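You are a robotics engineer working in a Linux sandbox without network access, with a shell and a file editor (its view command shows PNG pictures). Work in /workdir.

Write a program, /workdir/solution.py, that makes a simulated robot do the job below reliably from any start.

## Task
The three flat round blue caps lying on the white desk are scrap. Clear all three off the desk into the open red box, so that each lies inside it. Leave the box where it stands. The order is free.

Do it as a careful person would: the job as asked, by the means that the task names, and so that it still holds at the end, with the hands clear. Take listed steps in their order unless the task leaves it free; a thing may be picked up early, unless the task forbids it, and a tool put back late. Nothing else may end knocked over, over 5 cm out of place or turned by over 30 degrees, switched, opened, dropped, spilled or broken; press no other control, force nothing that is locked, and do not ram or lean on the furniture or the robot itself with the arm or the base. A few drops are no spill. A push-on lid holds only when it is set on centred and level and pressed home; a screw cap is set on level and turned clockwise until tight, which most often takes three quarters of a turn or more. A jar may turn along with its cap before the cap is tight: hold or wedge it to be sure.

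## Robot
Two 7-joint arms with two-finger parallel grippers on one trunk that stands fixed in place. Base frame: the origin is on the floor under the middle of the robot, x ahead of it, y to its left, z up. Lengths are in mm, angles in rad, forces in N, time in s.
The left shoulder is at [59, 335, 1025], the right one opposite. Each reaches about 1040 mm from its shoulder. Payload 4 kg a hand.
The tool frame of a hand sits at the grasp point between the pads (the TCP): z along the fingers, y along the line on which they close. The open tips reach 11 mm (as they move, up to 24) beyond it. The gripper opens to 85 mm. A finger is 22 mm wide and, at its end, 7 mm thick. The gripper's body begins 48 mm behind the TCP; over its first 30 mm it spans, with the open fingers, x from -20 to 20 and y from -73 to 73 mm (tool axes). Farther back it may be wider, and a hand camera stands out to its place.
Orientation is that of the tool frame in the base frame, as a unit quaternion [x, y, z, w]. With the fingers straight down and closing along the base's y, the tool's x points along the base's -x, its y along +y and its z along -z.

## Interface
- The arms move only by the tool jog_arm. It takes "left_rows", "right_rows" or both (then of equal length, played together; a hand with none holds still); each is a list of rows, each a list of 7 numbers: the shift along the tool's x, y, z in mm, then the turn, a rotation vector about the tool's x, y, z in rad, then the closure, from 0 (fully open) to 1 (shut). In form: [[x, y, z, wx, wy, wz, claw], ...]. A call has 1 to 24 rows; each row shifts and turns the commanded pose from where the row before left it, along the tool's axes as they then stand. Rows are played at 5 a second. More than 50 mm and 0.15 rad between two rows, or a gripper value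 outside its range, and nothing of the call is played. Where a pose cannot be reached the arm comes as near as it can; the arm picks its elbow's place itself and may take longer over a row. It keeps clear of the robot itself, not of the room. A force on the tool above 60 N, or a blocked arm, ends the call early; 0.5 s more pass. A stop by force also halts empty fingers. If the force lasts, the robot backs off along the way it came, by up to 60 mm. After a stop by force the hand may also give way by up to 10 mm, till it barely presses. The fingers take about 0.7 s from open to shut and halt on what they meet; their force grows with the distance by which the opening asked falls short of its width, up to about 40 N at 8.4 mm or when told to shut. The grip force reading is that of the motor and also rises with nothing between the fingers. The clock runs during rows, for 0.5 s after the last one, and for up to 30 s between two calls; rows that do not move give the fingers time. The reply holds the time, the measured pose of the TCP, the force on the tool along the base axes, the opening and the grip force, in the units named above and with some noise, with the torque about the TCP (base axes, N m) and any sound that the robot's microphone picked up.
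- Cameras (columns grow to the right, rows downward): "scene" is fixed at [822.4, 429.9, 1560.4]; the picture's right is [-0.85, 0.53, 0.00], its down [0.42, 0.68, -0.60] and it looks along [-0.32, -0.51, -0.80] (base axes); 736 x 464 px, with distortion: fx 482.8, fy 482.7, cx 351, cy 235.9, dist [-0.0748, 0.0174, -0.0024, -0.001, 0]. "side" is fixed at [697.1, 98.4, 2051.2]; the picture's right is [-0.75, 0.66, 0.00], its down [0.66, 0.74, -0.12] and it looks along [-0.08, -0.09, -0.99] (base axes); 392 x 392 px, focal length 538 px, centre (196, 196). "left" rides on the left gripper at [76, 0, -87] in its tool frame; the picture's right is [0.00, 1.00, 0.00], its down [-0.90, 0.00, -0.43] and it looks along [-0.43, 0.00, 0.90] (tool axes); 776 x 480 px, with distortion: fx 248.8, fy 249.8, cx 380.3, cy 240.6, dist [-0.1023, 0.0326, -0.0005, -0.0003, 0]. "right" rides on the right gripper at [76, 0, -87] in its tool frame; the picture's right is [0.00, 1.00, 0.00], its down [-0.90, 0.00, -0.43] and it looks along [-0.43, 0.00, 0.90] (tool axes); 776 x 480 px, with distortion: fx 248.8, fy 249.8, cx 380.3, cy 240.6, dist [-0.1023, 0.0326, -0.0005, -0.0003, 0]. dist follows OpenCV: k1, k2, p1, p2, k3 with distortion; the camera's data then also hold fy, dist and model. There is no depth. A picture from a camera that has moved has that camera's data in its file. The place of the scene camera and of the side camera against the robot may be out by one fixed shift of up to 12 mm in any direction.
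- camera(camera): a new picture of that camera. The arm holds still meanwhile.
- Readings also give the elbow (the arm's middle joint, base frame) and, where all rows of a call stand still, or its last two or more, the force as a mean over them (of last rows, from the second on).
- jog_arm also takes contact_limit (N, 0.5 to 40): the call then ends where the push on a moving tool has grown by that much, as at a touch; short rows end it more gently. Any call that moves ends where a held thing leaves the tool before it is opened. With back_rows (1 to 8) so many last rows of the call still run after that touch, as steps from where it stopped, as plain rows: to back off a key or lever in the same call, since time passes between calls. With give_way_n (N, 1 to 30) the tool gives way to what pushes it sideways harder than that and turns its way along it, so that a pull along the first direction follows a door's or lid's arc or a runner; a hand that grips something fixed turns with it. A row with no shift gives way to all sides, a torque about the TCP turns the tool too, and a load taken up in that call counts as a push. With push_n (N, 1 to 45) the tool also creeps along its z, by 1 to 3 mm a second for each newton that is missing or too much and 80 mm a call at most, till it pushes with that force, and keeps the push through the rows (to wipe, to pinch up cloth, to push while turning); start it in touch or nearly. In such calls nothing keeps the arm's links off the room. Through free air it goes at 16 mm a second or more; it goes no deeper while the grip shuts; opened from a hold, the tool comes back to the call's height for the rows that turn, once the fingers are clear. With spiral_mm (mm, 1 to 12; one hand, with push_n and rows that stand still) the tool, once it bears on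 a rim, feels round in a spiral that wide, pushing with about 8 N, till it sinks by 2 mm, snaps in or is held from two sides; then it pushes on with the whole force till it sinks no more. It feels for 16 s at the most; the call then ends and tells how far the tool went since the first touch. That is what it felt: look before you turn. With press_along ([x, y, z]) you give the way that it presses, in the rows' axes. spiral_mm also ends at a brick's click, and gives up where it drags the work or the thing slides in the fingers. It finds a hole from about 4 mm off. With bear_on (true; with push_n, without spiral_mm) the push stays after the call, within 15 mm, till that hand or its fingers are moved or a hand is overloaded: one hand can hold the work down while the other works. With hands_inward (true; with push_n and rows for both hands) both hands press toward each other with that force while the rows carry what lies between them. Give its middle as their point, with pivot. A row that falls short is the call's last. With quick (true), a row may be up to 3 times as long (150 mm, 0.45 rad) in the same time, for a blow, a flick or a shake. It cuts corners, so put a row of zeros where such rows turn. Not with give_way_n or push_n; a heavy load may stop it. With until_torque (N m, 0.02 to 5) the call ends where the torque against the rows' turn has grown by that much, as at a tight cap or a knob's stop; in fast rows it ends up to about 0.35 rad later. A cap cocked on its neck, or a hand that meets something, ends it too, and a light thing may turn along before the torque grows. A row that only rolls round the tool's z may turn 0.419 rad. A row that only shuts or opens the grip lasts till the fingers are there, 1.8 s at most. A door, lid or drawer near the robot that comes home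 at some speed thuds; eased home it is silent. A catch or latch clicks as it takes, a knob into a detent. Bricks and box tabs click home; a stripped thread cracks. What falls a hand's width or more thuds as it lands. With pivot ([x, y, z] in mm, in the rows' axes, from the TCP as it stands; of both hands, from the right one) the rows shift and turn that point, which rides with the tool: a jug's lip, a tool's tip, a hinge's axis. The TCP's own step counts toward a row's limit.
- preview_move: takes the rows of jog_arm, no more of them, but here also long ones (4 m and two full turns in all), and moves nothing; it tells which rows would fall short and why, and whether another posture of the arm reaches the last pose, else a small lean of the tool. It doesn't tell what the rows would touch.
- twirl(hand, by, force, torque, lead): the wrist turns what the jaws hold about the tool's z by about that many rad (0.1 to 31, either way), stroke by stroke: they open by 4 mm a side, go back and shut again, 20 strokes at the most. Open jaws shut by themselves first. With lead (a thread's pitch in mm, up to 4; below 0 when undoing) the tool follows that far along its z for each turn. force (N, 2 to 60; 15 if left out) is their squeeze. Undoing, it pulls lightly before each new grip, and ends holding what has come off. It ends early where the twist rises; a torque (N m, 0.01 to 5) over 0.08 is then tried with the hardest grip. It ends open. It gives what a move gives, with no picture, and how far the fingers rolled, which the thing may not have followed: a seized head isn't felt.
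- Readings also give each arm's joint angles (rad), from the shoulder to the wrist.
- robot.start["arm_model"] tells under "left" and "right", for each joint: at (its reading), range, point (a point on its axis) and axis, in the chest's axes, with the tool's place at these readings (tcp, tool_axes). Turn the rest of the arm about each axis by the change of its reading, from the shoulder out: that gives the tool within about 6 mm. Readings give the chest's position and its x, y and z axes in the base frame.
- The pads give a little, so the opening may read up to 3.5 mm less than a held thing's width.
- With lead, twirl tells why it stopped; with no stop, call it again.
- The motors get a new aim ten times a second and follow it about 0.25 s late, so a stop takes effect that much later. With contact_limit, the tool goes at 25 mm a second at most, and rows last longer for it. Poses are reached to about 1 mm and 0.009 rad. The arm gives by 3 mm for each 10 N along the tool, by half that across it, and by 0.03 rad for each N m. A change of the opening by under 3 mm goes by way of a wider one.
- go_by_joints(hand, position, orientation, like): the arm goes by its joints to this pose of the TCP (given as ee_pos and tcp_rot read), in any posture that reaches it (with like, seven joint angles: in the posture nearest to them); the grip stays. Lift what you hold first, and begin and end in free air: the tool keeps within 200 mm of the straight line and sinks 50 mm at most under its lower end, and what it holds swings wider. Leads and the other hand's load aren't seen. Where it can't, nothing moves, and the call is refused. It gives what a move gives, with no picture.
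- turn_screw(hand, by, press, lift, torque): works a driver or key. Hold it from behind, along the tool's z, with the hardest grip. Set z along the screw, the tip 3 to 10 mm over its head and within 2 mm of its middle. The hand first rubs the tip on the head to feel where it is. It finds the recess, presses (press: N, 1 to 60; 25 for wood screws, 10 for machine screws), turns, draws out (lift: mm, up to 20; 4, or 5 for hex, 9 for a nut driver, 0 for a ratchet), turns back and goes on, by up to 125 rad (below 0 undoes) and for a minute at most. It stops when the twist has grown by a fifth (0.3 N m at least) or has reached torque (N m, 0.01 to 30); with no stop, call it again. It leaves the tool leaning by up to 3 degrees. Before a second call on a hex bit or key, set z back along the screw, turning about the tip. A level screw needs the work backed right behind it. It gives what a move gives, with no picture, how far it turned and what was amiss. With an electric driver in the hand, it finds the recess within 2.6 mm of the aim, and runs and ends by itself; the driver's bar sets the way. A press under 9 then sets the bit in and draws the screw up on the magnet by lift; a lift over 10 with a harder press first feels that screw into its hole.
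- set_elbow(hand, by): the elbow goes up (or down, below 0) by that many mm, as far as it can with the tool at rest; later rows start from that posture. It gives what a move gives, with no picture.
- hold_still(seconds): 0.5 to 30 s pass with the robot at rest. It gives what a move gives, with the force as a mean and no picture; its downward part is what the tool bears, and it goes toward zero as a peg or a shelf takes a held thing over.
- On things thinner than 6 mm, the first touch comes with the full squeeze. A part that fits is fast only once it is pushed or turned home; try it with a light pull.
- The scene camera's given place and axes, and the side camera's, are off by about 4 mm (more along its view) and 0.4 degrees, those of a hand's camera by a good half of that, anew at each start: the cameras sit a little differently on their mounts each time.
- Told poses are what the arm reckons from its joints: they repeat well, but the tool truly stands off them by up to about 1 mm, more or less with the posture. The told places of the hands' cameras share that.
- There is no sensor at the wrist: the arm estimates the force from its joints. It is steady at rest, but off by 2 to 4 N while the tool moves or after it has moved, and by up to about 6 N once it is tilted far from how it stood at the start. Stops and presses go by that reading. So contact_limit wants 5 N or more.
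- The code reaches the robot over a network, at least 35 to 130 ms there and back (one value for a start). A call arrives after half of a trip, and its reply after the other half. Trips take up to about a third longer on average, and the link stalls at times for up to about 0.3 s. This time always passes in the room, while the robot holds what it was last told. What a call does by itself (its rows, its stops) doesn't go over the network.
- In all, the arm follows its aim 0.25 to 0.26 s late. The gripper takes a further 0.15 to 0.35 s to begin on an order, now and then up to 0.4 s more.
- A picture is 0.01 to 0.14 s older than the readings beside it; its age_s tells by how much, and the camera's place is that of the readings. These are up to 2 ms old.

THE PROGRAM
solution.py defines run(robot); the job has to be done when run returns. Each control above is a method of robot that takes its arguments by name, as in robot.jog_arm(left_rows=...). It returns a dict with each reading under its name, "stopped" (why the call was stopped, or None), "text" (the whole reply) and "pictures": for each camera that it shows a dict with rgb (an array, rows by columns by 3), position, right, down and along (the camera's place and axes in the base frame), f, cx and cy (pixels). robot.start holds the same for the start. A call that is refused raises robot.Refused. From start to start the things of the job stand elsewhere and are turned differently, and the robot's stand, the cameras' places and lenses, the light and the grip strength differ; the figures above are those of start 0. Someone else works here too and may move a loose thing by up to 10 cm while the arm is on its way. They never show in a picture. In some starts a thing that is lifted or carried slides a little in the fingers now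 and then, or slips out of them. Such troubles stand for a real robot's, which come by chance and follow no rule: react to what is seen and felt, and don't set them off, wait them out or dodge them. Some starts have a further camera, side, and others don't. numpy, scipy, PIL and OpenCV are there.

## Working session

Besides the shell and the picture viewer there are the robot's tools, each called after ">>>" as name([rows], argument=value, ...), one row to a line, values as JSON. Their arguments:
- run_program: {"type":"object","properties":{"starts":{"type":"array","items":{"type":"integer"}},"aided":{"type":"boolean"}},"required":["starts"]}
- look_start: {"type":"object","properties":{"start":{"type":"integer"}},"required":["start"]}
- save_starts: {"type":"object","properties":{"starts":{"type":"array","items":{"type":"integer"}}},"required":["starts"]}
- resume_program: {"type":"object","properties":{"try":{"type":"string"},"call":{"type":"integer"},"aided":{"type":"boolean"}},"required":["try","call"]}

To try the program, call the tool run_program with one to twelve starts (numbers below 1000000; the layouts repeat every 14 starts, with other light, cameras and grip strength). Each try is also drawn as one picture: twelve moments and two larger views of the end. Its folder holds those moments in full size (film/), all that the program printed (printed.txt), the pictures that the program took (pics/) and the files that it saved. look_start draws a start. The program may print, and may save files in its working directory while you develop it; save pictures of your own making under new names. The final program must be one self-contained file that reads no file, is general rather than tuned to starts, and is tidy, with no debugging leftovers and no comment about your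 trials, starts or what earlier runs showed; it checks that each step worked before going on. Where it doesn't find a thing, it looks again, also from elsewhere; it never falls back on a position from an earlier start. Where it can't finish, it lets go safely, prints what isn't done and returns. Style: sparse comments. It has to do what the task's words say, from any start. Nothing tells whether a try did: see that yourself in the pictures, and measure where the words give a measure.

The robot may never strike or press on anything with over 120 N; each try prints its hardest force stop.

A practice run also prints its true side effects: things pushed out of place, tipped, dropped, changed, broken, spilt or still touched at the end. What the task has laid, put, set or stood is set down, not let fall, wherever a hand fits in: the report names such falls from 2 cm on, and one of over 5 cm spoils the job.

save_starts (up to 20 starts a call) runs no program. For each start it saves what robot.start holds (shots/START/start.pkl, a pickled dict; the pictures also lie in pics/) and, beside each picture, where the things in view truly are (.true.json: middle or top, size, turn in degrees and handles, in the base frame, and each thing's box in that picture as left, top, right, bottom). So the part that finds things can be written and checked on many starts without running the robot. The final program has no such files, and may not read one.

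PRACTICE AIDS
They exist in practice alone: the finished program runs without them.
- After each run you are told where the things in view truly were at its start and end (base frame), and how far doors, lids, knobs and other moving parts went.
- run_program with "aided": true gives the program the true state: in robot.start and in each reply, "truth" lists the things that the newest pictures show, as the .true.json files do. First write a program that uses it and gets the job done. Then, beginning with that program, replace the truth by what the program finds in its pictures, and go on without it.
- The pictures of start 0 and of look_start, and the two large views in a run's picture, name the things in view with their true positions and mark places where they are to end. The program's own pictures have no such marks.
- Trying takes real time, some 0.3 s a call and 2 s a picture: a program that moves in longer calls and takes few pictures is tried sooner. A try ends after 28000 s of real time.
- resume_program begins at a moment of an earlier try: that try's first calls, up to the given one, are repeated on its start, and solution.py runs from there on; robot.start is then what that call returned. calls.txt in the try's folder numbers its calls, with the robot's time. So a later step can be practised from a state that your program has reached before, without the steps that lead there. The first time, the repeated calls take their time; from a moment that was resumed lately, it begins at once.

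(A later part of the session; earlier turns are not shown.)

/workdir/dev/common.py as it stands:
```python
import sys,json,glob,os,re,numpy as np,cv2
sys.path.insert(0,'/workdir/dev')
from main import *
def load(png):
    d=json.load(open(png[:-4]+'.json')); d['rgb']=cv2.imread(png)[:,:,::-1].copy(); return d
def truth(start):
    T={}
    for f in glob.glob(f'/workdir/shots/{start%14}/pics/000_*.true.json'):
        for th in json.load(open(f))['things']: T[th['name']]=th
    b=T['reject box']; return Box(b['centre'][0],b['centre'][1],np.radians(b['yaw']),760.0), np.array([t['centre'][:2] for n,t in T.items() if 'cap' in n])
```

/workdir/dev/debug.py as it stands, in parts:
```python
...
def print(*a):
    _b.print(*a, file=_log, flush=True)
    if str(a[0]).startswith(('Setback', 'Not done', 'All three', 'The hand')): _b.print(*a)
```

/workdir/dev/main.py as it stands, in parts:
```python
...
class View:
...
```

```bash
cd /workdir; cat > dev/sum.py <<'E'
import sys,re,glob
for pat in sys.argv[1:]:
  for f in sorted(glob.glob(f'runs/{pat}/log.txt')):
    L=open(f).read().split('\n'); out=[]; state=''
    for i,l in enumerate(L):
        if l.startswith('PICK'): out.append('\n   '+re.sub(r' cost.* lean',' lean',l).replace(', ',',')); state='pick'
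        if 'camerr' in l: out.append('w='+re.findall(r'w=([\d.]+)',[x for x in L[:i] if ' w=' in x][-1])[0]+' cam'+l.split('camerr ')[1].replace(', ',','))
        if 'slid' in l: out.append('s'+l.split('slid ')[1].strip().replace(', ',','))
        if l.startswith('PLACE'): out.append('PL drop '+re.findall(r'drop ([-\d.]+)',l)[0]+' tilt '+re.findall(r'tilt ([-\d.]+)',l)[0]); state='place'
        if state=='place' and 'stopped' in l: out.append('STOP:'+l.split('p=')[1][:24]+re.findall(r'F=\[[^\]]*\]',l)[0])
        if l.startswith(('Setback','Not done')) or 'MOVED' in l or 'box None' in l and i>8 or 'thud' in l or 'sound' in l: out.append('<<'+l.strip()[-70:]+'>>')
    print(f[5:-8],*out)
E
python3 dev/sum.py '009*' '006_start[689]' '006_start1[13]'
```

```text
009_start10 
   PICK [540.8,-131.9] lean 0.0 w=39.8 cam[0.0,0.9,0.0] desk 760.0 s[-0.1,0.0,0.0] PL drop 1.5 tilt 0.0 s[-0.0,0.0,0.0] 
   PICK [527.6,5.9] lean 0.0 w=39.4 cam[2.0,0.3,-4.1] desk 759.9 s[0.5,0.0,0.0] PL drop 4.7 tilt 8.0 s[0.2,0.0,0.0] 
   PICK [588.6,207.7] lean 0.0 w=39.8 cam[1.9,0.9,-3.9] desk 759.9 s[-0.7,0.0,0.0] PL drop 4.7 tilt 8.0 s[0.6,0.0,0.0]
009_start14 
   PICK [741.8,163.2] lean 0.0 w=39.5 cam[0.0,-0.0,0.0] desk 759.4 s[0.6,0.0,0.0] PL drop 5.4 tilt 10.0 s[0.4,0.0,0.0] 
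   PICK [777.3,-94.6] lean 12.0 w=40.0 cam[0.0,-1.3,0.0] desk 759.5 s[-0.3,0.0,-0.1] PL drop 9.3 tilt 25.0 s[-2.0,0.0,-0.4] 
   PICK [630.8,-83.1] lean 2.0 w=40.0 cam[0.7,-0.3,-1.5] desk 759.5 s[-1.0,0.0,-0.0] PL drop 10.2 tilt 23.0 s[-0.9,0.0,-0.0]
009_start15 
   PICK [613.5,-183.9] lean 12.0 w=39.9 cam[0.0,2.2,0.0] desk 760.5 s[-0.2,0.0,-0.0] PL drop 2.1 tilt 10.0 s[-0.3,0.0,-0.1] 
   PICK [732.0,-138.8] lean 0.0 w=39.3 cam[0.0,0.3,0.0] desk 759.6 s[-0.7,0.0,0.0] PL drop 4.7 tilt 8.0 s[-0.4,0.0,0.0] 
   PICK [530.0,59.4] lean 0.0 w=39.9 cam[-2.6,2.3,5.4] desk 760.3 s[-1.8,0.0,0.0] PL drop 4.7 tilt 8.0 s[-1.4,0.0,0.0]
009_start16 
   PICK [711.5,-153.2] lean 2.0 w=40.2 cam[0.0,1.2,0.0] desk 759.9 s[-0.9,0.0,-0.0] PL drop 3.8 tilt 11.0 s[-0.9,0.0,-0.0] 
   PICK [520.5,-118.0] lean 0.0 w=39.4 cam[1.0,1.2,-2.2] desk 759.6 s[0.2,0.0,0.0] PL drop 8.7 tilt 16.0 s[-0.4,0.0,0.0] 
   PICK [636.9,141.0] lean 0.0 w=39.8 cam[0.0,0.6,0.0] desk 759.8 s[-0.5,0.0,0.0] PL drop 10.7 tilt 17.0 s[-0.7,0.0,0.0]
009_start17 
   PICK [573.5,-37.0] lean 0.0 w=39.6 cam[0.0,0.5,0.0] desk 759.5 s[-0.2,0.0,0.0] PL drop 4.7 tilt 8.0 s[-0.6,0.0,0.0] 
   PICK [591.1,-165.4] lean 0.0 w=39.2 cam[2.2,0.6,-4.6] desk 759.4 s[-1.8,0.0,0.0] PL drop 8.2 tilt 16.0 s[-0.2,0.0,0.0] 
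   PICK [643.7,118.6] lean 7.0 w=39.2 cam[2.3,0.2,-4.8] desk 759.5 s[0.3,0.0,0.0] PL drop 7.8 tilt 19.0 s[1.3,0.0,0.2]
009_start18 
   PICK [727.8,87.7] lean 2.0 w=40.0 cam[0.0,-0.8,0.0] desk 759.7 s[-1.3,0.0,-0.1] PL drop 2.0 tilt 5.0 s[-1.4,0.0,-0.1] 
   PICK [677.9,-158.4] lean 0.0 <<Setback: the cap is no longer where it was seen>> 
   PICK [525.8,-141.2] lean 0.0 w=39.2 cam[-2.2,2.1,4.7] desk 759.5 s[-0.3,0.0,0.0] PL drop 4.7 tilt 8.0 s[-0.0,0.0,0.0] 
   PICK [606.9,-202.2] lean 0.0 w=39.6 cam[-2.3,1.2,4.7] desk 759.6 s[-0.1,0.0,0.0] PL drop 4.7 tilt 8.0 s[0.4,0.0,0.0]
006_start6 
   PICK [568.6,153.6] lean 0.0 w=39.6 cam[0.0,-0.8,0.0] desk 759.4 s[-1.9,0.0,0.0] PL drop 6.7 tilt 11.0 s[-1.9,0.0,0.0] 
   PICK [642.7,121.7] lean 7.0 w=40.0 cam[0.0,-2.0,0.0] desk 759.6 s[-0.5,0.0,-0.1] PL drop 10.1 tilt 25.0 s[0.6,0.0,0.1] 
   PICK [671.2,-122.5] lean 12.0 w=39.2 cam[4.3,-1.2,-8.9] desk 759.6 s[-0.6,0.0,-0.1] PL drop 6.9 tilt 19.0 s[-1.1,0.0,-0.2]
006_start8 
   PICK [530.9,172.9] lean 0.0 w=40.1 cam[0.0,0.6,0.0] desk 759.4 s[0.2,0.0,0.0] PL drop 3.7 tilt 10.0 s[-0.2,0.0,0.0] 
   PICK [593.7,-99.2] lean 0.0 <<Setback: the cap is no longer where it was seen>> 
   PICK [534.7,-175.7] lean 0.0 w=39.5 cam[1.8,1.7,-3.7] desk 759.7 s[-1.1,0.0,0.0] PL drop 12.1 tilt 9.0 s[-0.9,0.0,0.0] 
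   PICK [523.1,-12.0] lean 0.0 w=40.1 cam[0.0,-0.2,0.0] desk 760.1 s[0.0,0.0,0.0] PL drop 8.7 tilt 16.0 s[-0.1,0.0,0.0]
006_start9 
   PICK [623.3,-197.3] lean 0.0 w=40.0 cam[0.0,-0.7,0.0] desk 759.5 s[0.1,0.0,0.0] PL drop 1.5 tilt 0.0 s[-0.3,0.0,0.0] 
   PICK [518.9,122.8] lean 0.0 w=40.0 cam[-1.3,-0.5,2.8] desk 759.5 s[-0.7,0.0,0.0] PL drop 4.7 tilt 8.0 s[0.2,0.0,0.0] 
   PICK [525.9,-75.7] lean 0.0 w=39.6 cam[-1.4,-0.8,3.0] desk 759.2 s[-0.2,0.0,0.0] PL drop 4.7 tilt 8.0 s[0.3,0.0,0.0]
006_start11 
   PICK [580.4,-47.6] lean 0.0 w=40.0 cam[0.0,-0.9,0.0] desk 760.1 s[-1.8,0.0,0.0] PL drop 3.6 tilt 10.0 s[-2.0,0.0,0.0] 
   PICK [620.6,170.3] lean 0.0 w=40.0 cam[0.0,-1.0,-0.1] desk 760.3 s[-1.0,0.0,0.0] PL drop 6.2 tilt 9.0 s[-0.3,0.0,0.0] 
   PICK [558.8,179.5] lean 0.0 w=39.2 cam[0.2,-0.6,-0.4] desk 760.0 s[-1.8,0.0,0.0] PL drop 6.7 tilt 12.0 s[-2.9,0.0,0.0]
006_start13 
   PICK [684.4,-144.6] lean 0.0 <<Setback: the cap is no longer where it was seen>> 
   PICK [718.7,-182.7] lean 0.0 w=40.0 cam[0.0,-0.3,0.0] desk 760.1 s[-0.9,0.0,0.0] PL drop 4.7 tilt 8.0 s[-1.3,0.0,0.0] 
   PICK [612.2,-206.8] lean 0.0 w=39.1 cam[-1.0,-0.1,2.0] desk 760.1 s[-0.8,0.0,0.0] PL drop 8.3 tilt 16.0 s[-0.1,0.0,0.0] 
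   PICK [624.0,118.1] lean 5.0 w=39.6 cam[-0.9,-0.0,1.8] desk 760.0 s[-1.4,0.0,-0.1] PL drop 8.2 tilt 17.0 s[-1.0,0.0,-0.1]
```

>>> run_program(starts=[19,20,21,22,23,24,25,26,27,28,29,30])

```text
start 19: the program ran to its end; ended at 134 s after 90 calls; force stops 0; side effects: none; picture: runs/010_start19/film.png
truly, at the start (base frame, mm): dispensed cylinder cap middle [690.0, 156.0, 764.0], turned -117.0 degrees; reject box middle [700.0, -53.0, 787.0], turned 95.0 degrees; stray cylinder cap middle [545.0, -65.0, 764.0], turned -146.0 degrees; cylinder cap middle [522.0, 31.0, 764.0], turned 135.0 degrees; network plug middle [832.0, -204.0, 774.0], turned -94.0 degrees
truly, at the end (base frame, mm): dispensed cylinder cap middle [717.0, -52.0, 768.0], turned -108.0 degrees; reject box middle [700.0, -53.0, 787.0], turned 95.0 degrees; stray cylinder cap middle [681.0, -28.0, 768.0], turned -170.0 degrees; cylinder cap middle [687.0, -86.0, 768.0], turned 102.0 degrees
truly, parts that move: air shut-off valve turns from 0 (shut) to 90 (open) degrees: 90 at the start, 90 to 90 on the way, 90 at the end; emergency stop slides from 0 (shut) to 7 (open) mm: 0 at the start, 0 to 0 on the way, 0 at the end; enter key slides from 0 (shut) to 2 (open) mm: -0 at the start, -0 to -0 on the way, -0 at the end
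All three caps lie in the box.

start 20: the program ran to its end; ended at 137 s after 89 calls; force stops 0; side effects: none; picture: runs/010_start20/film.png
truly, at the start (base frame, mm): dispensed cylinder cap middle [670.0, -121.0, 764.0], turned -139.0 degrees; reject box middle [770.0, 50.0, 787.0], turned -90.0 degrees; stray cylinder cap middle [641.0, 123.0, 764.0], turned 104.0 degrees; cylinder cap middle [571.0, 154.0, 764.0], turned 142.0 degrees
truly, at the end (base frame, mm): dispensed cylinder cap middle [758.0, 44.0, 768.0], turned -102.0 degrees; reject box middle [770.0, 50.0, 787.0], turned -90.0 degrees; stray cylinder cap middle [791.0, 13.0, 768.0], turned 124.0 degrees; cylinder cap middle [792.0, 77.0, 768.0], turned 123.0 degrees
truly, parts that move: air shut-off valve turns from 0 (shut) to 90 (open) degrees: 90 at the start, 90 to 90 on the way, 90 at the end; pressure knob turns from -90 (shut) to 90 (open) degrees: 90 at the start, 90 to 90 on the way, 90 at the end; enter key slides from 0 (shut) to 2 (open) mm: -0 at the start, -0 to -0 on the way, -0 at the end
All three caps lie in the box.

start 21: the program ran to its end; ended at 135 s after 98 calls; force stops 0; side effects: none; picture: runs/010_start21/film.png
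truly, at the start (base frame, mm): dispensed cylinder cap middle [707.0, 125.0, 764.0], turned -163.0 degrees; reject box middle [690.0, 9.0, 787.0], turned 91.0 degrees; stray cylinder cap middle [527.0, 126.0, 764.0], turned 41.0 degrees; cylinder cap middle [605.0, -163.0, 764.0], turned -67.0 degrees
truly, at the end (base frame, mm): dispensed cylinder cap middle [676.0, 10.0, 768.0], turned -76.0 degrees; reject box middle [690.0, 9.0, 787.0], turned 91.0 degrees; stray cylinder cap middle [710.0, -23.0, 768.0], turned 64.0 degrees; cylinder cap middle [709.0, 42.0, 768.0], turned -24.0 degrees
truly, parts that move: emergency stop slides from 0 (shut) to 7 (open) mm: 0 at the start, 0 to 0 on the way, 0 at the end; enter key slides from 0 (shut) to 2 (open) mm: -0 at the start, -0 to -0 on the way, -0 at the end
Setback: the cap is no longer where it was seen
All three caps lie in the box.

start 22: the program ran to its end; ended at 125 s after 90 calls; force stops 0; side effects: none; picture: runs/010_start22/film.png
truly, at the start (base frame, mm): dispensed cylinder cap middle [593.0, -100.0, 764.0], turned -174.0 degrees; reject box middle [720.0, 0.0, 787.0], turned -90.0 degrees; stray cylinder cap middle [532.0, 172.0, 764.0], turned -178.0 degrees; cylinder cap middle [523.0, -12.0, 764.0], turned 121.0 degrees
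truly, at the end (base frame, mm): dispensed cylinder cap middle [740.0, 24.0, 768.0], turned 164.0 degrees; reject box middle [720.0, 0.0, 787.0], turned -90.0 degrees; stray cylinder cap middle [705.0, -5.0, 768.0], turned 135.0 degrees; cylinder cap middle [741.0, -33.0, 768.0], turned 84.0 degrees; air shut-off valve middle [359.0, 712.0, 934.0], turned to 90.0 degrees (shut 0.0, open 90.0); emergency stop middle [444.0, 698.0, 888.0], slid to 0.0 (shut 0.0, open 7.0); pressure knob middle [292.0, 711.0, 934.0], turned to 90.0 degrees (shut -90.0, open 90.0)
truly, parts that move: air shut-off valve turns from 0 (shut) to 90 (open) degrees: 90 at the start, 90 to 90 on the way, 90 at the end; emergency stop slides from 0 (shut) to 7 (open) mm: 0 at the start, 0 to 0 on the way, 0 at the end; pressure knob turns from -90 (shut) to 90 (open) degrees: 90 at the start, 90 to 90 on the way, 90 at the end
All three caps lie in the box.

start 23: the program ran to its end; ended at 137 s after 98 calls; force stops 0; side effects: none; picture: runs/010_start23/film.png
truly, at the start (base frame, mm): dispensed cylinder cap middle [624.0, -195.0, 764.0], turned -139.0 degrees; reject box middle [663.0, -67.0, 787.0], turned 86.0 degrees; stray cylinder cap middle [521.0, 124.0, 764.0], turned 44.0 degrees; cylinder cap middle [528.0, -74.0, 764.0], turned 55.0 degrees; network plug middle [832.0, -254.0, 774.0], turned -94.0 degrees
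truly, at the end (base frame, mm): dispensed cylinder cap middle [682.0, -70.0, 768.0], turned 163.0 degrees; reject box middle [663.0, -67.0, 787.0], turned 86.0 degrees; stray cylinder cap middle [645.0, -95.0, 768.0], turned 20.0 degrees; cylinder cap middle [653.0, -39.0, 768.0], turned 21.0 degrees; air shut-off valve middle [359.0, 662.0, 934.0], turned to 90.0 degrees (shut 0.0, open 90.0); emergency stop middle [444.0, 648.0, 888.0], slid to 0.0 (shut 0.0, open 7.0); pressure knob middle [292.0, 661.0, 934.0], turned to 90.0 degrees (shut -90.0, open 90.0); stopper switch middle [444.0, 704.0, 870.0], turned to 0.0 degrees (shut 0.0, open 60.0); belt selector middle [515.0, 701.0, 870.0], turned to 0.0 degrees (shut -50.0, open 50.0); main switch middle [648.0, 650.0, 869.0], turned to 90.0 degrees (shut 0.0, open 90.0); reset key middle [584.0, 695.0, 865.0], slid to -0.0 (shut 0.0, open 3.0)
truly, parts that move: air shut-off valve turns from 0 (shut) to 90 (open) degrees: 90 at the start, 90 to 90 on the way, 90 at the end; emergency stop slides from 0 (shut) to 7 (open) mm: 0 at the start, 0 to 0 on the way, 0 at the end; pressure knob turns from -90 (shut) to 90 (open) degrees: 90 at the start, 90 to 90 on the way, 90 at the end; stopper switch turns from 0 (shut) to 60 (open) degrees: 0 at the start, 0 to 0 on the way, 0 at the end; belt selector turns from -50 (shut) to 50 (open) degrees: 0 at the start, 0 to 0 on the way, 0 at the end; main switch turns from 0 (shut) to 90 (open) degrees: 90 at the start, 90 to 90 on the way, 90 at the end; reset key slides from 0 (shut) to 3 (open) mm: -0 at the start, -0 to -0 on the way, -0 at the end; enter key slides from 0 (shut) to 2 (open) mm: -0 at the start, -0 to -0 on the way, -0 at the end
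Setback: the cap is no longer where it was seen
All three caps lie in the box.

start 24: the program ran to its end; ended at 138 s after 101 calls; force stops 0; side effects: none; picture: runs/010_start24/film.png
truly, at the start (base frame, mm): dispensed cylinder cap middle [528.0, 7.0, 764.0], turned 110.0 degrees; reject box middle [679.0, 46.0, 787.0], turned -48.0 degrees; stray cylinder cap middle [588.0, 208.0, 764.0], turned 92.0 degrees; cylinder cap middle [542.0, -133.0, 764.0], turned -118.0 degrees; network plug middle [832.0, -154.0, 774.0], turned -94.0 degrees
truly, at the end (base frame, mm): dispensed cylinder cap middle [689.0, 15.0, 768.0], turned -172.0 degrees; reject box middle [679.0, 46.0, 787.0], turned -48.0 degrees; stray cylinder cap middle [650.0, 57.0, 768.0], turned 144.0 degrees; cylinder cap middle [694.0, 59.0, 768.0], turned -37.0 degrees; emergency stop middle [444.0, 748.0, 888.0], slid to 0.0 (shut 0.0, open 7.0)
truly, parts that move: emergency stop slides from 0 (shut) to 7 (open) mm: 0 at the start, 0 to 0 on the way, 0 at the end; air shut-off valve turns from 0 (shut) to 90 (open) degrees: 90 at the start, 90 to 90 on the way, 90 at the end; enter key slides from 0 (shut) to 2 (open) mm: -0 at the start, -0 to -0 on the way, -0 at the end
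Setback: the cap is no longer where it was seen
All three caps lie in the box.

start 25: the program ran to its end; ended at 134 s after 89 calls; force stops 0; side effects: none; picture: runs/010_start25/film.png
truly, at the start (base frame, mm): dispensed cylinder cap middle [582.0, -45.0, 764.0], turned 98.0 degrees; reject box middle [720.0, 50.0, 787.0], turned -90.0 degrees; stray cylinder cap middle [559.0, 181.0, 764.0], turned -72.0 degrees; cylinder cap middle [621.0, 172.0, 764.0], turned 8.0 degrees
truly, at the end (base frame, mm): dispensed cylinder cap middle [738.0, 49.0, 768.0], turned 124.0 degrees; reject box middle [720.0, 50.0, 787.0], turned -90.0 degrees; stray cylinder cap middle [705.0, 19.0, 768.0], turned -56.0 degrees; cylinder cap middle [711.0, 86.0, 768.0], turned -32.0 degrees
truly, parts that move: emergency stop slides from 0 (shut) to 7 (open) mm: 0 at the start, 0 to 0 on the way, 0 at the end; air shut-off valve turns from 0 (shut) to 90 (open) degrees: 90 at the start, 90 to 90 on the way, 90 at the end
All three caps lie in the box.

start 26: the program ran to its end; ended at 124 s after 88 calls; force stops 0; side effects: none; picture: runs/010_start26/film.png
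truly, at the start (base frame, mm): dispensed cylinder cap middle [619.0, -89.0, 764.0], turned -64.0 degrees; reject box middle [704.0, 137.0, 787.0], turned -90.0 degrees; stray cylinder cap middle [547.0, 105.0, 764.0], turned 16.0 degrees; cylinder cap middle [706.0, -17.0, 764.0], turned -44.0 degrees
truly, at the end (base frame, mm): dispensed cylinder cap middle [686.0, 165.0, 768.0], turned -34.0 degrees; reject box middle [704.0, 137.0, 787.0], turned -90.0 degrees; stray cylinder cap middle [688.0, 108.0, 768.0], turned 34.0 degrees; cylinder cap middle [723.0, 137.0, 768.0], turned -14.0 degrees; air shut-off valve middle [359.0, 712.0, 934.0], turned to 90.0 degrees (shut 0.0, open 90.0); emergency stop middle [444.0, 698.0, 888.0], slid to 0.0 (shut 0.0, open 7.0); pressure knob middle [292.0, 711.0, 934.0], turned to 90.0 degrees (shut -90.0, open 90.0)
truly, parts that move: emergency stop slides from 0 (shut) to 7 (open) mm: 0 at the start, 0 to 0 on the way, 0 at the end; air shut-off valve turns from 0 (shut) to 90 (open) degrees: 90 at the start, 90 to 90 on the way, 90 at the end; pressure knob turns from -90 (shut) to 90 (open) degrees: 90 at the start, 90 to 90 on the way, 90 at the end; cap pusher slides from 0 (shut) to 80 (open) mm: 0 at the start, 0 to 0 on the way, 0 at the end
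All three caps lie in the box.

start 27: the program ran to its end; ended at 138 s after 102 calls; force stops 0; side effects: none; picture: runs/010_start27/film.png
truly, at the start (base frame, mm): dispensed cylinder cap middle [682.0, -144.0, 764.0], turned 129.0 degrees; reject box middle [726.0, -23.0, 787.0], turned -97.0 degrees; stray cylinder cap middle [622.0, 118.0, 764.0], turned 124.0 degrees; cylinder cap middle [611.0, -206.0, 764.0], turned -135.0 degrees
truly, at the end (base frame, mm): dispensed cylinder cap middle [710.0, -21.0, 768.0], turned 102.0 degrees; reject box middle [726.0, -23.0, 787.0], turned -97.0 degrees; stray cylinder cap middle [744.0, -53.0, 768.0], turned 68.0 degrees; cylinder cap middle [749.0, 9.0, 768.0], turned -152.0 degrees; emergency stop middle [494.0, 648.0, 888.0], slid to 0.0 (shut 0.0, open 7.0); stopper switch middle [494.0, 704.0, 870.0], turned to 0.0 degrees (shut 0.0, open 60.0); belt selector middle [565.0, 701.0, 870.0], turned to 0.0 degrees (shut -50.0, open 50.0)
truly, parts that move: emergency stop slides from 0 (shut) to 7 (open) mm: 0 at the start, 0 to 0 on the way, 0 at the end; stopper switch turns from 0 (shut) to 60 (open) degrees: 0 at the start, 0 to 0 on the way, 0 at the end; belt selector turns from -50 (shut) to 50 (open) degrees: 0 at the start, 0 to 0 on the way, 0 at the end; air shut-off valve turns from 0 (shut) to 90 (open) degrees: 90 at the start, 90 to 90 on the way, 90 at the end; pressure knob turns from -90 (shut) to 90 (open) degrees: 90 at the start, 90 to 90 on the way, 90 at the end
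Setback: the cap is no longer where it was seen
All three caps lie in the box.

start 28: the program ran to its end; ended at 133 s after 90 calls; force stops 0; side effects: none; picture: runs/010_start28/film.png
truly, at the start (base frame, mm): dispensed cylinder cap middle [631.0, -82.0, 764.0], turned 123.0 degrees; reject box middle [770.0, 50.0, 787.0], turned -90.0 degrees; stray cylinder cap middle [742.0, 164.0, 764.0], turned 68.0 degrees; cylinder cap middle [776.0, -93.0, 764.0], turned -140.0 degrees
truly, at the end (base frame, mm): dispensed cylinder cap middle [758.0, 49.0, 768.0], turned 159.0 degrees; reject box middle [770.0, 50.0, 787.0], turned -90.0 degrees; stray cylinder cap middle [789.0, 17.0, 768.0], turned 146.0 degrees; cylinder cap middle [788.0, 79.0, 768.0], turned 173.0 degrees
truly, parts that move: air shut-off valve turns from 0 (shut) to 90 (open) degrees: 90 at the start, 90 to 90 on the way, 90 at the end; pressure knob turns from -90 (shut) to 90 (open) degrees: 90 at the start, 90 to 90 on the way, 90 at the end; enter key slides from 0 (shut) to 2 (open) mm: -0 at the start, -0 to -0 on the way, -0 at the end; laptop lid turns from 0 (shut) to 130 (open) degrees: 112 at the start, 112 to 112 on the way, 112 at the end
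All three caps lie in the box.

start 29: the program ran to its end; ended at 129 s after 91 calls; force stops 0; side effects: none; picture: runs/010_start29/film.png
truly, at the start (base frame, mm): dispensed cylinder cap middle [731.0, -139.0, 764.0], turned -63.0 degrees; reject box middle [667.0, 51.0, 787.0], turned 94.0 degrees; stray cylinder cap middle [529.0, 61.0, 764.0], turned 85.0 degrees; cylinder cap middle [610.0, -182.0, 764.0], turned 25.0 degrees
truly, at the end (base frame, mm): dispensed cylinder cap middle [648.0, 80.0, 768.0], turned -75.0 degrees; reject box middle [667.0, 51.0, 787.0], turned 94.0 degrees; stray cylinder cap middle [687.0, 54.0, 768.0], turned 51.0 degrees; cylinder cap middle [656.0, 21.0, 768.0], turned 72.0 degrees; emergency stop middle [444.0, 698.0, 888.0], slid to 0.0 (shut 0.0, open 7.0)
truly, parts that move: emergency stop slides from 0 (shut) to 7 (open) mm: 0 at the start, 0 to 0 on the way, 0 at the end; air shut-off valve turns from 0 (shut) to 90 (open) degrees: 90 at the start, 90 to 90 on the way, 90 at the end; enter key slides from 0 (shut) to 2 (open) mm: -0 at the start, -0 to -0 on the way, -0 at the end; laptop lid turns from 0 (shut) to 130 (open) degrees: 112 at the start, 112 to 112 on the way, 112 at the end; pressure knob turns from -90 (shut) to 90 (open) degrees: 90 at the start, 90 to 90 on the way, 90 at the end
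All three caps lie in the box.

start 30: the program ran to its end; ended at 136 s after 95 calls; force stops 0; side effects: none; picture: runs/010_start30/film.png
truly, at the start (base frame, mm): dispensed cylinder cap middle [521.0, -118.0, 764.0], turned 83.0 degrees; reject box middle [720.0, 0.0, 787.0], turned -90.0 degrees; stray cylinder cap middle [635.0, 142.0, 764.0], turned -104.0 degrees; cylinder cap middle [713.0, -154.0, 764.0], turned -7.0 degrees; network cable middle [810.0, 65.0, 750.0]
truly, at the end (base frame, mm): dispensed cylinder cap middle [708.0, 25.0, 768.0], turned 57.0 degrees; reject box middle [720.0, 0.0, 787.0], turned -90.0 degrees; stray cylinder cap middle [704.0, -32.0, 768.0], turned -80.0 degrees; cylinder cap middle [741.0, -4.0, 768.0], turned -11.0 degrees
truly, parts that move: enter key slides from 0 (shut) to 2 (open) mm: -0 at the start, -0 to -0 on the way, -0 at the end; laptop lid turns from 0 (shut) to 130 (open) degrees: 112 at the start, 112 to 112 on the way, 112 at the end; emergency stop slides from 0 (shut) to 7 (open) mm: 0 at the start, 0 to 0 on the way, 0 at the end; pressure knob turns from -90 (shut) to 90 (open) degrees: 90 at the start, 90 to 90 on the way, 90 at the end
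All three caps lie in the box.
```

```bash
cd /workdir; python3 dev/sum.py '010*' | sed 's/ cam\[[^]]*\] desk [0-9.]*//; s/PICK \[[^]]*\]//' | tr -d '\n' | sed 's/010_/\n/g; s/,0.0,-\?0.[0-9]\]/]/g; s/  */ /g; s/lean/|/g'
```

```text
start19 | 0.0 w=39.2 s[-1.1] PL drop 4.5 tilt 15.0 s[-0.7] | 0.0 w=39.5 s[-0.8] PL drop 4.7 tilt 8.0 s[-0.3] | 0.0 w=39.5 s[0.6] PL drop 6.7 tilt 12.0 s[1.0]
start20 | 2.0 w=39.6 s[-0.1] PL drop 8.4 tilt 31.0 s[0.7] | 0.0 w=39.1 s[0.3] PL drop 9.3 tilt 19.0 s[-0.1] | 12.0 w=39.1 s[-0.4] PL drop 6.9 tilt 11.0 s[-0.5]
start21 | 2.0 w=39.6 s[2.0] PL drop 2.1 tilt 0.0 s[2.0] | 0.0 <<Setback: the cap is no longer where it was seen>> | 0.0 w=39.6 s[-0.2] PL drop 7.6 tilt 13.0 s[-0.4] | 7.0 w=40.0 s[2.0] PL drop 7.2 tilt 16.0 s[1.8]
start22 | 0.0 w=40.0 s[0.1] PL drop 4.7 tilt 8.0 s[0.5] | 0.0 w=39.5 s[-1.1] PL drop 7.4 tilt 13.0 s[-1.0] | 0.0 w=39.5 s[-0.6] PL drop 9.0 tilt 19.0 s[0.1]
start23 | 0.0 w=39.2 s[0.5] PL drop 1.5 tilt 0.0 s[0.9] | 0.0 <<Setback: the cap is no longer where it was seen>> | 0.0 w=40.0 s[-0.8] PL drop 4.7 tilt 8.0 s[-0.4] | 0.0 w=40.0 s[0.1] PL drop 4.7 tilt 8.0 s[0.7]
start24 | 0.0 <<Setback: the cap is no longer where it was seen>> | 0.0 w=39.2 s[-1.3] PL drop 2.6 tilt 5.0 s[0.0] UNSEEN | 0.0 w=39.2 s[-1.2] PL drop 4.7 tilt 8.0 s[-0.2] | 0.0 w=39.6 s[-1.6] PL drop 4.7 tilt 8.0 s[-2.2]
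start25 | 0.0 w=40.0 s[-0.8] PL drop 3.6 tilt 10.0 s[-1.4] | 0.0 w=39.2 s[-2.0] PL drop 4.7 tilt 8.0 s[-1.8] | 10.0 w=39.2 s[0.6] PL drop 9.5 tilt 13.0 s[0.9]
start26 | 7.0 w=39.7 s[-0.9] PL drop 2.0 tilt 5.0 s[-1.0] | 0.0 w=39.7 s[-0.8] PL drop 4.7 tilt 8.0 s[-0.5] | 0.0 w=39.7 s[0.5] PL drop 4.7 tilt 8.0 s[0.3]
start27 | 0.0 <<Setback: the cap is no longer where it was seen>> | 0.0 w=40.1 s[-0.3] PL drop 4.7 tilt 8.0 s[-1.0] | 0.0 w=39.1 s[-1.1] PL drop 8.3 tilt 16.0 s[-3.7] s[-1.5] PL drop 8.2 tilt 16.0 s[-1.5] | 5.0 w=39.4 s[-0.5] PL drop 7.0 tilt 21.0 s[-0.4]
start28 | 12.0 w=39.6 s[-1.3] PL drop 7.6 tilt 28.0 s[-0.7] | 3.0 w=39.6 s[0.1] PL drop 8.7 tilt 19.0 s[0.3] | 2.0 w=40.0 s[-1.4] PL drop 8.4 tilt 11.0 s[-1.0]
start29 | 0.0 w=39.1 s[-0.5] PL drop 4.7 tilt 8.0 s[-1.8] | 0.0 w=40.0 s[0.0] PL drop 3.7 tilt 10.0 s[0.8] | 10.0 w=40.0 s[0.0] PL drop 4.2 tilt 8.0 s[-0.4]
start30 | 0.0 w=40.0 s[-3.0] PL drop 3.9 tilt 11.0 s[-1.4] | 0.0 w=39.2 s[-2.2] PL drop 6.1 tilt 9.0 s[-2.2] | 0.0 w=39.7 s[-0.9] PL drop 8.3 tilt 13.0 s[-0.2] s[-0.9] PL drop 13.0 tilt 20.0 s[-1.4]
```

View /workdir/runs/010_start30/film.png

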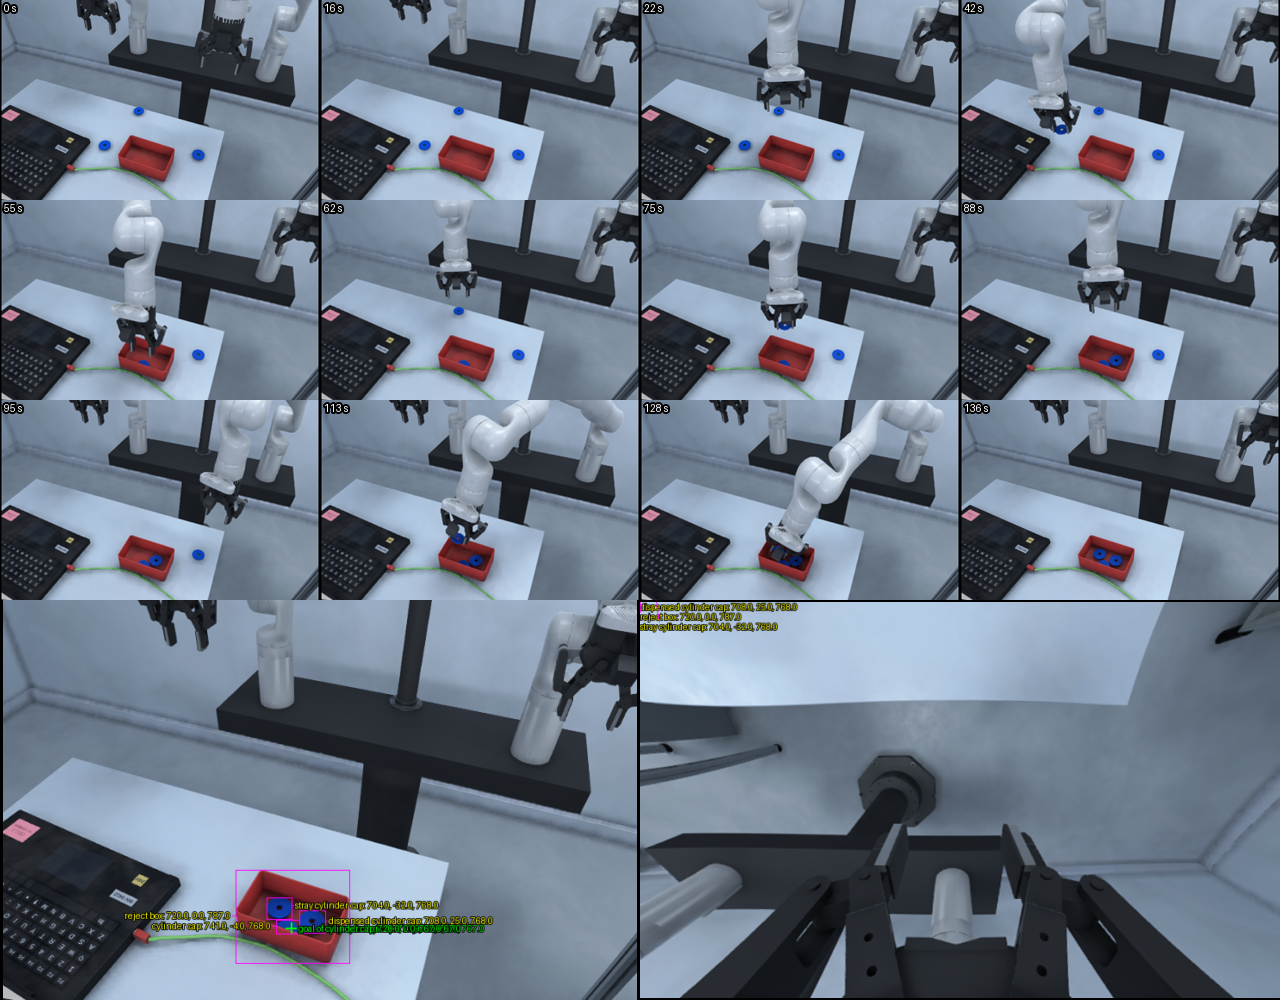

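```bash
cd /workdir && dev/lg runs/010_start30/log.txt | tail -32 | head -22; grep -n "UNSEEN" -B3 runs/010_start24/log.txt | cut -c1-140; grep -n "slid \[-3.7" -B2 runs/010_start27/log.txt | cut -c1-140; grep camera runs/010_start24/calls.txt | awk '$2>55 && $2<72'; grep camera runs/010_start27/calls.txt | awk '$2>80 && $2<100'
```

```text
  t=107.5 left rows=2  p=[636.7,141.6,783.8] w=39.7 F=[0.4,-0.6,0.9] q4=1.187 
    camerr [0.0,1.1,0.0] desk 759.8
  t=109.3 left rows=5  p=[635.6,142.0,858.2] w=39.7 F=[1.0,-0.6,0.0] q4=1.129 
  t=111.0 left rows=5  p=[653.5,34.1,866.7] w=39.7 F=[0.1,0.7,2.5] q4=0.792 
    box [722.3,-2.8,89.8,763.7]
    adopt [720.6,-1.9,89.8,759.8] cam [-1.8,1.1,3.8]
    slid [-0.9,0.0,0.0] 
    caps desk [] box [[741.5,-5.3],[708.7,24.3]]
PLACE uv [-32.0,15.0] xy [705.5,-33.9] drop 8.3 h -1.0 tilt 13.0 inside [[-3.3,-20.9],[26.2,12.1]]
  t=113.4 left rows=5  p=[703.9,-30.1,864.5] w=39.7 F=[-0.7,-0.3,0.7] q4=0.632 
    slid [-0.2,0.0,0.0] 
  t=117.2 left rows=11 L8.0} p=[706.2,-30.2,806.9] w=39.7 F=[0.1,-2.0,1.2] q4=0.703 
  t=118.7 left rows=4  p=[705.5,-31.0,863.8] w=39.7 F=[-0.4,-0.9,0.5] q4=0.602 
  t=120.2 left rows=4  p=[652.4,32.4,867.2] w=39.7 F=[1.5,-1.9,1.1] q4=0.784 
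    box [720.6,-1.8,89.8,759.4]
    adopt [720.8,-1.9,89.8,759.8] cam [-1.6,1.1,3.5]
    slid [-0.9,0.0,0.0] 
    caps desk [] box [[741.7,-5.4],[708.8,24.3]]
PLACE uv [-32.0,15.0] xy [705.7,-33.9] drop 13.0 h -0.0 tilt 20.0 inside [[-3.4,-20.9],[26.2,12.1]]
  t=122.9 left rows=5  p=[707.0,-27.0,866.4] w=39.2 F=[0.4,-1.1,1.1] q4=0.559 
    slid [-1.4,0.0,0.0] 
  t=125.9 left rows=10 L8.0} p=[706.7,-28.3,807.9] w=39.2 F=[0.6,-0.4,2.7] q4=0.63 
50-    caps desk [[525.9, 6.8], [587.4, 209.3]] box []
51-PLACE uv [-0.0, 17.5] xy [691.5, 57.1] drop 2.6 h 42.0 tilt 5.0 inside []
52-  t=61.0 left rows=10  p=[691.3, 56.4, 858.0] w=39.2 F=[1.1, -0.1, -0.2] q4=0.698 q7=-1.127 el=1225.8 
53:    slid [0.0, 0.0, 0.0] UNSEEN
81-PLACE uv [32.0, -17.5] xy [747.4, 6.8] drop 8.3 h -6.0 tilt 16.0 inside [[0.6, 17.0]]
82-  t=86.3 right rows=6  p=[745.5, 3.6, 864.0] w=39.1 F=[-2.1, -0.3, -0.6] q4=0.665 q7=-0.494 el=1218.9 
83:    slid [-3.7, 0.0, 0.0] 
39 57.8 s camera
41 61.0 s camera
44 66.1 s camera
48 71.6 s camera
49 71.8 s camera
58 80.2 s camera
61 84.2 s camera
63 86.5 s camera
65 88.3 s camera
67 90.8 s camera
70 95.8 s camera
```

```bash
cd /workdir && grep -n "t=117.2" runs/010_start30/log.txt | cut -c1-220; python3 - <<'E'
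import sys; sys.path.insert(0,'dev')
from common import *
ims=[]
for f in ['runs/010_start24/pics/041_right.png','runs/010_start27/pics/061_right.png','runs/010_start27/pics/063_right.png']:
    p=load(f); v=View(p); im=p['rgb'][:,:,::-1].copy(); m=im.copy(); m[v.blue]=(255,0,255)
    ims.append(np.vstack([cv2.resize(x[220:340,310:450],None,fx=3,fy=3,interpolation=cv2.INTER_CUBIC) for x in (im,m)]))
cv2.imwrite('dev/a.png',np.hstack(ims))
E
```

```text
102:  t=117.2 left rows=11 {'contact_limit': 8.0} p=[706.2, -30.2, 806.9] w=39.7 F=[0.1, -2.0, 1.2] q4=0.703 q7=-0.407 el=1195.1 Traceback (most recent call last):
  File "<stdin>", line 5, in <module>
  File "/workdir/dev/common.py", line 5, in load
    d=json.load(open(png[:-4]+'.json')); d['rgb']=cv2.imread(png)[:,:,::-1].copy(); return d
                ~~~~^^^^^^^^^^^^^^^^^^
FileNotFoundError: [Errno 2] No such file or directory: 'runs/010_start24/pics/041_right.json'
```

View /workdir/dev/a.png

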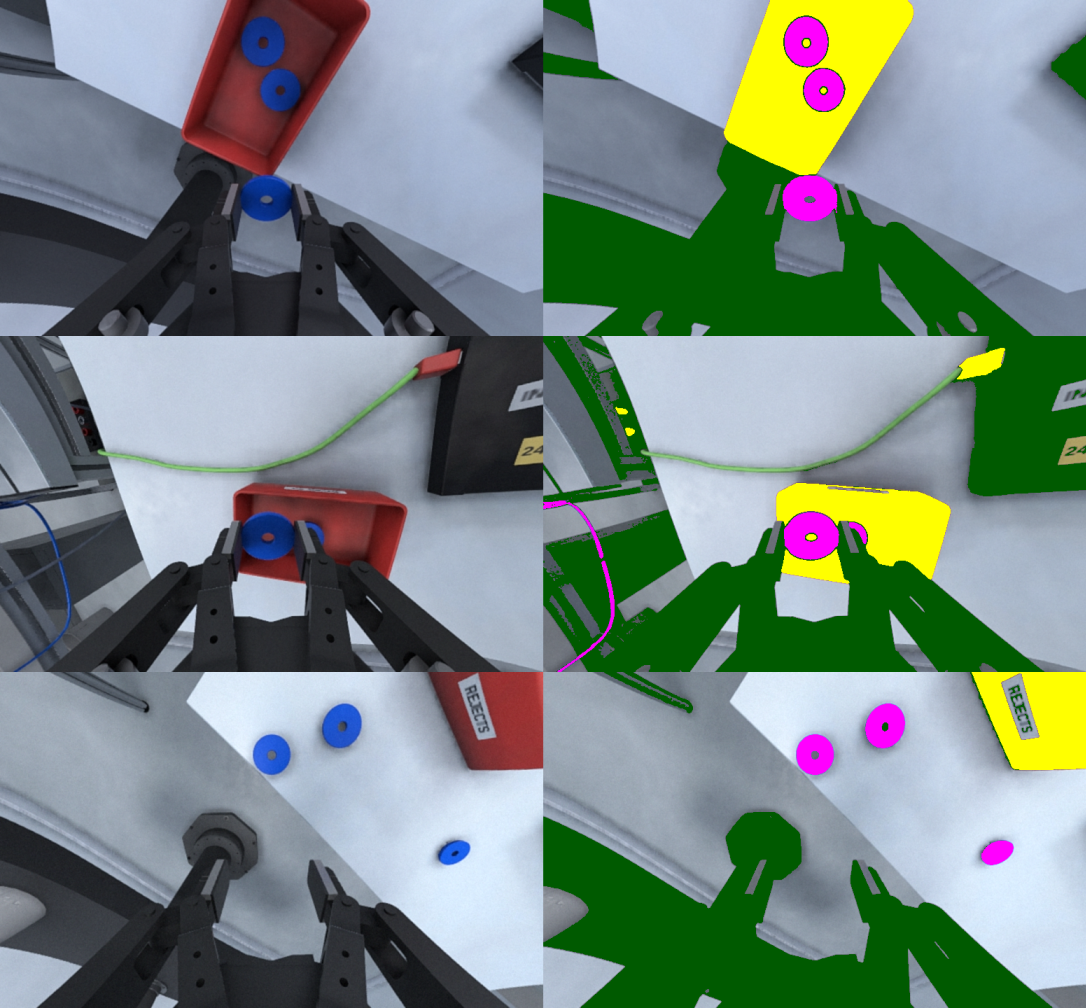

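```bash
cd /workdir && python3 - <<'E'
import sys; sys.path.insert(0,'dev')
from common import *
ims=[]
for f in [glob.glob('runs/010_start24/pics/041_*.png')[0],glob.glob('runs/010_start27/pics/061_*.png')[0],glob.glob('runs/010_start27/pics/063_*.png')[0]]:
    p=load(f); v=View(p); im=p['rgb'][:,:,::-1].copy(); m=im.copy(); m[v.blue]=(255,0,255)
    ims.append(np.vstack([cv2.resize(x[220:340,310:450],None,fx=2.5,fy=2.5,interpolation=cv2.INTER_CUBIC) for x in (im,m)]))
cv2.imwrite('dev/b.png',np.hstack(ims))
E
```

```text
Traceback (most recent call last):
  File "<stdin>", line 4, in <module>
IndexError: list index out of range
```

View /workdir/dev/b.png

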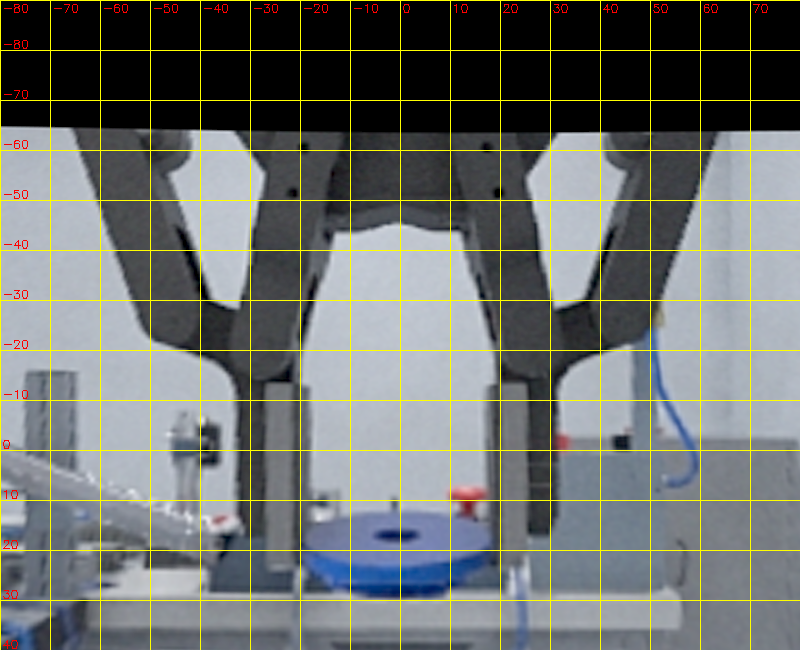

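```bash
cd /workdir && ls runs/010_start24/pics | grep png | tr '\n' ' ' | cut -c1-500; echo; python3 - <<'E'
import sys; sys.path.insert(0,'dev')
from common import *
def near(run,n): return min(glob.glob(f'runs/{run}/pics/*_[lr]*.png'),key=lambda f:abs(int(os.path.basename(f)[:3])-n))
ims=[]
for f in [near('010_start24',42),near('010_start27',62),near('010_start27',64)]:
    print(f)
    p=load(f); v=View(p); im=p['rgb'][:,:,::-1].copy(); m=im.copy(); m[v.blue]=(255,0,255)
    ims.append(np.vstack([cv2.resize(x[220:340,310:450],None,fx=2.5,fy=2.5,interpolation=cv2.INTER_CUBIC) for x in (im,m)]))
cv2.imwrite('dev/hold.png',np.hstack(ims))
E
```

```text
000_left.png 000_right.png 000_scene.png 000_side.png 007_scene.png 008_side.png 010_left.png 012_left.png 013_scene.png 015_left.png 018_left.png 020_left.png 024_left.png 025_scene.png 027_left.png 029_left.png 032_left.png 037_left.png 043_left.png 046_left.png 049_left.png 053_left.png 058_left.png 059_scene.png 061_left.png 063_left.png 066_left.png 069_left.png 074_left.png 077_left.png 080_left.png 084_left.png 089_left.png 090_scene.png 092_left.png 094_left.png 097_left.png 100_left.png

runs/010_start24/pics/043_left.png
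runs/010_start27/pics/062_right.png
runs/010_start27/pics/062_right.png
```

```bash
cd /workdir && cat >> dev/common.py <<'E'
def pic_of(run,call):
    cams=[int(l.split()[0]) for l in open(f'/workdir/runs/{run}/calls.txt') if 'camera' in l]
    pics=[f for f in sorted(glob.glob(f'/workdir/runs/{run}/pics/*.png')) if '000_' not in f]
    assert len(cams)==len(pics),(len(cams),len(pics))
    return pics[cams.index(call)]
E
python3 - <<'E'
import sys; sys.path.insert(0,'dev')
from common import *
ims=[]
for f in [pic_of('010_start24',41),pic_of('010_start27',61),pic_of('010_start27',63)]:
    print(f)
    p=load(f); v=View(p); im=p['rgb'][:,:,::-1].copy(); m=im.copy(); m[v.blue]=(255,0,255)
    ims.append(np.vstack([cv2.resize(x[220:340,310:450],None,fx=2.5,fy=2.5,interpolation=cv2.INTER_CUBIC) for x in (im,m)]))
cv2.imwrite('dev/hold.png',np.hstack(ims))
E
```

```text
/workdir/runs/010_start24/pics/049_left.png
/workdir/runs/010_start27/pics/073_right.png
/workdir/runs/010_start27/pics/075_right.png
```

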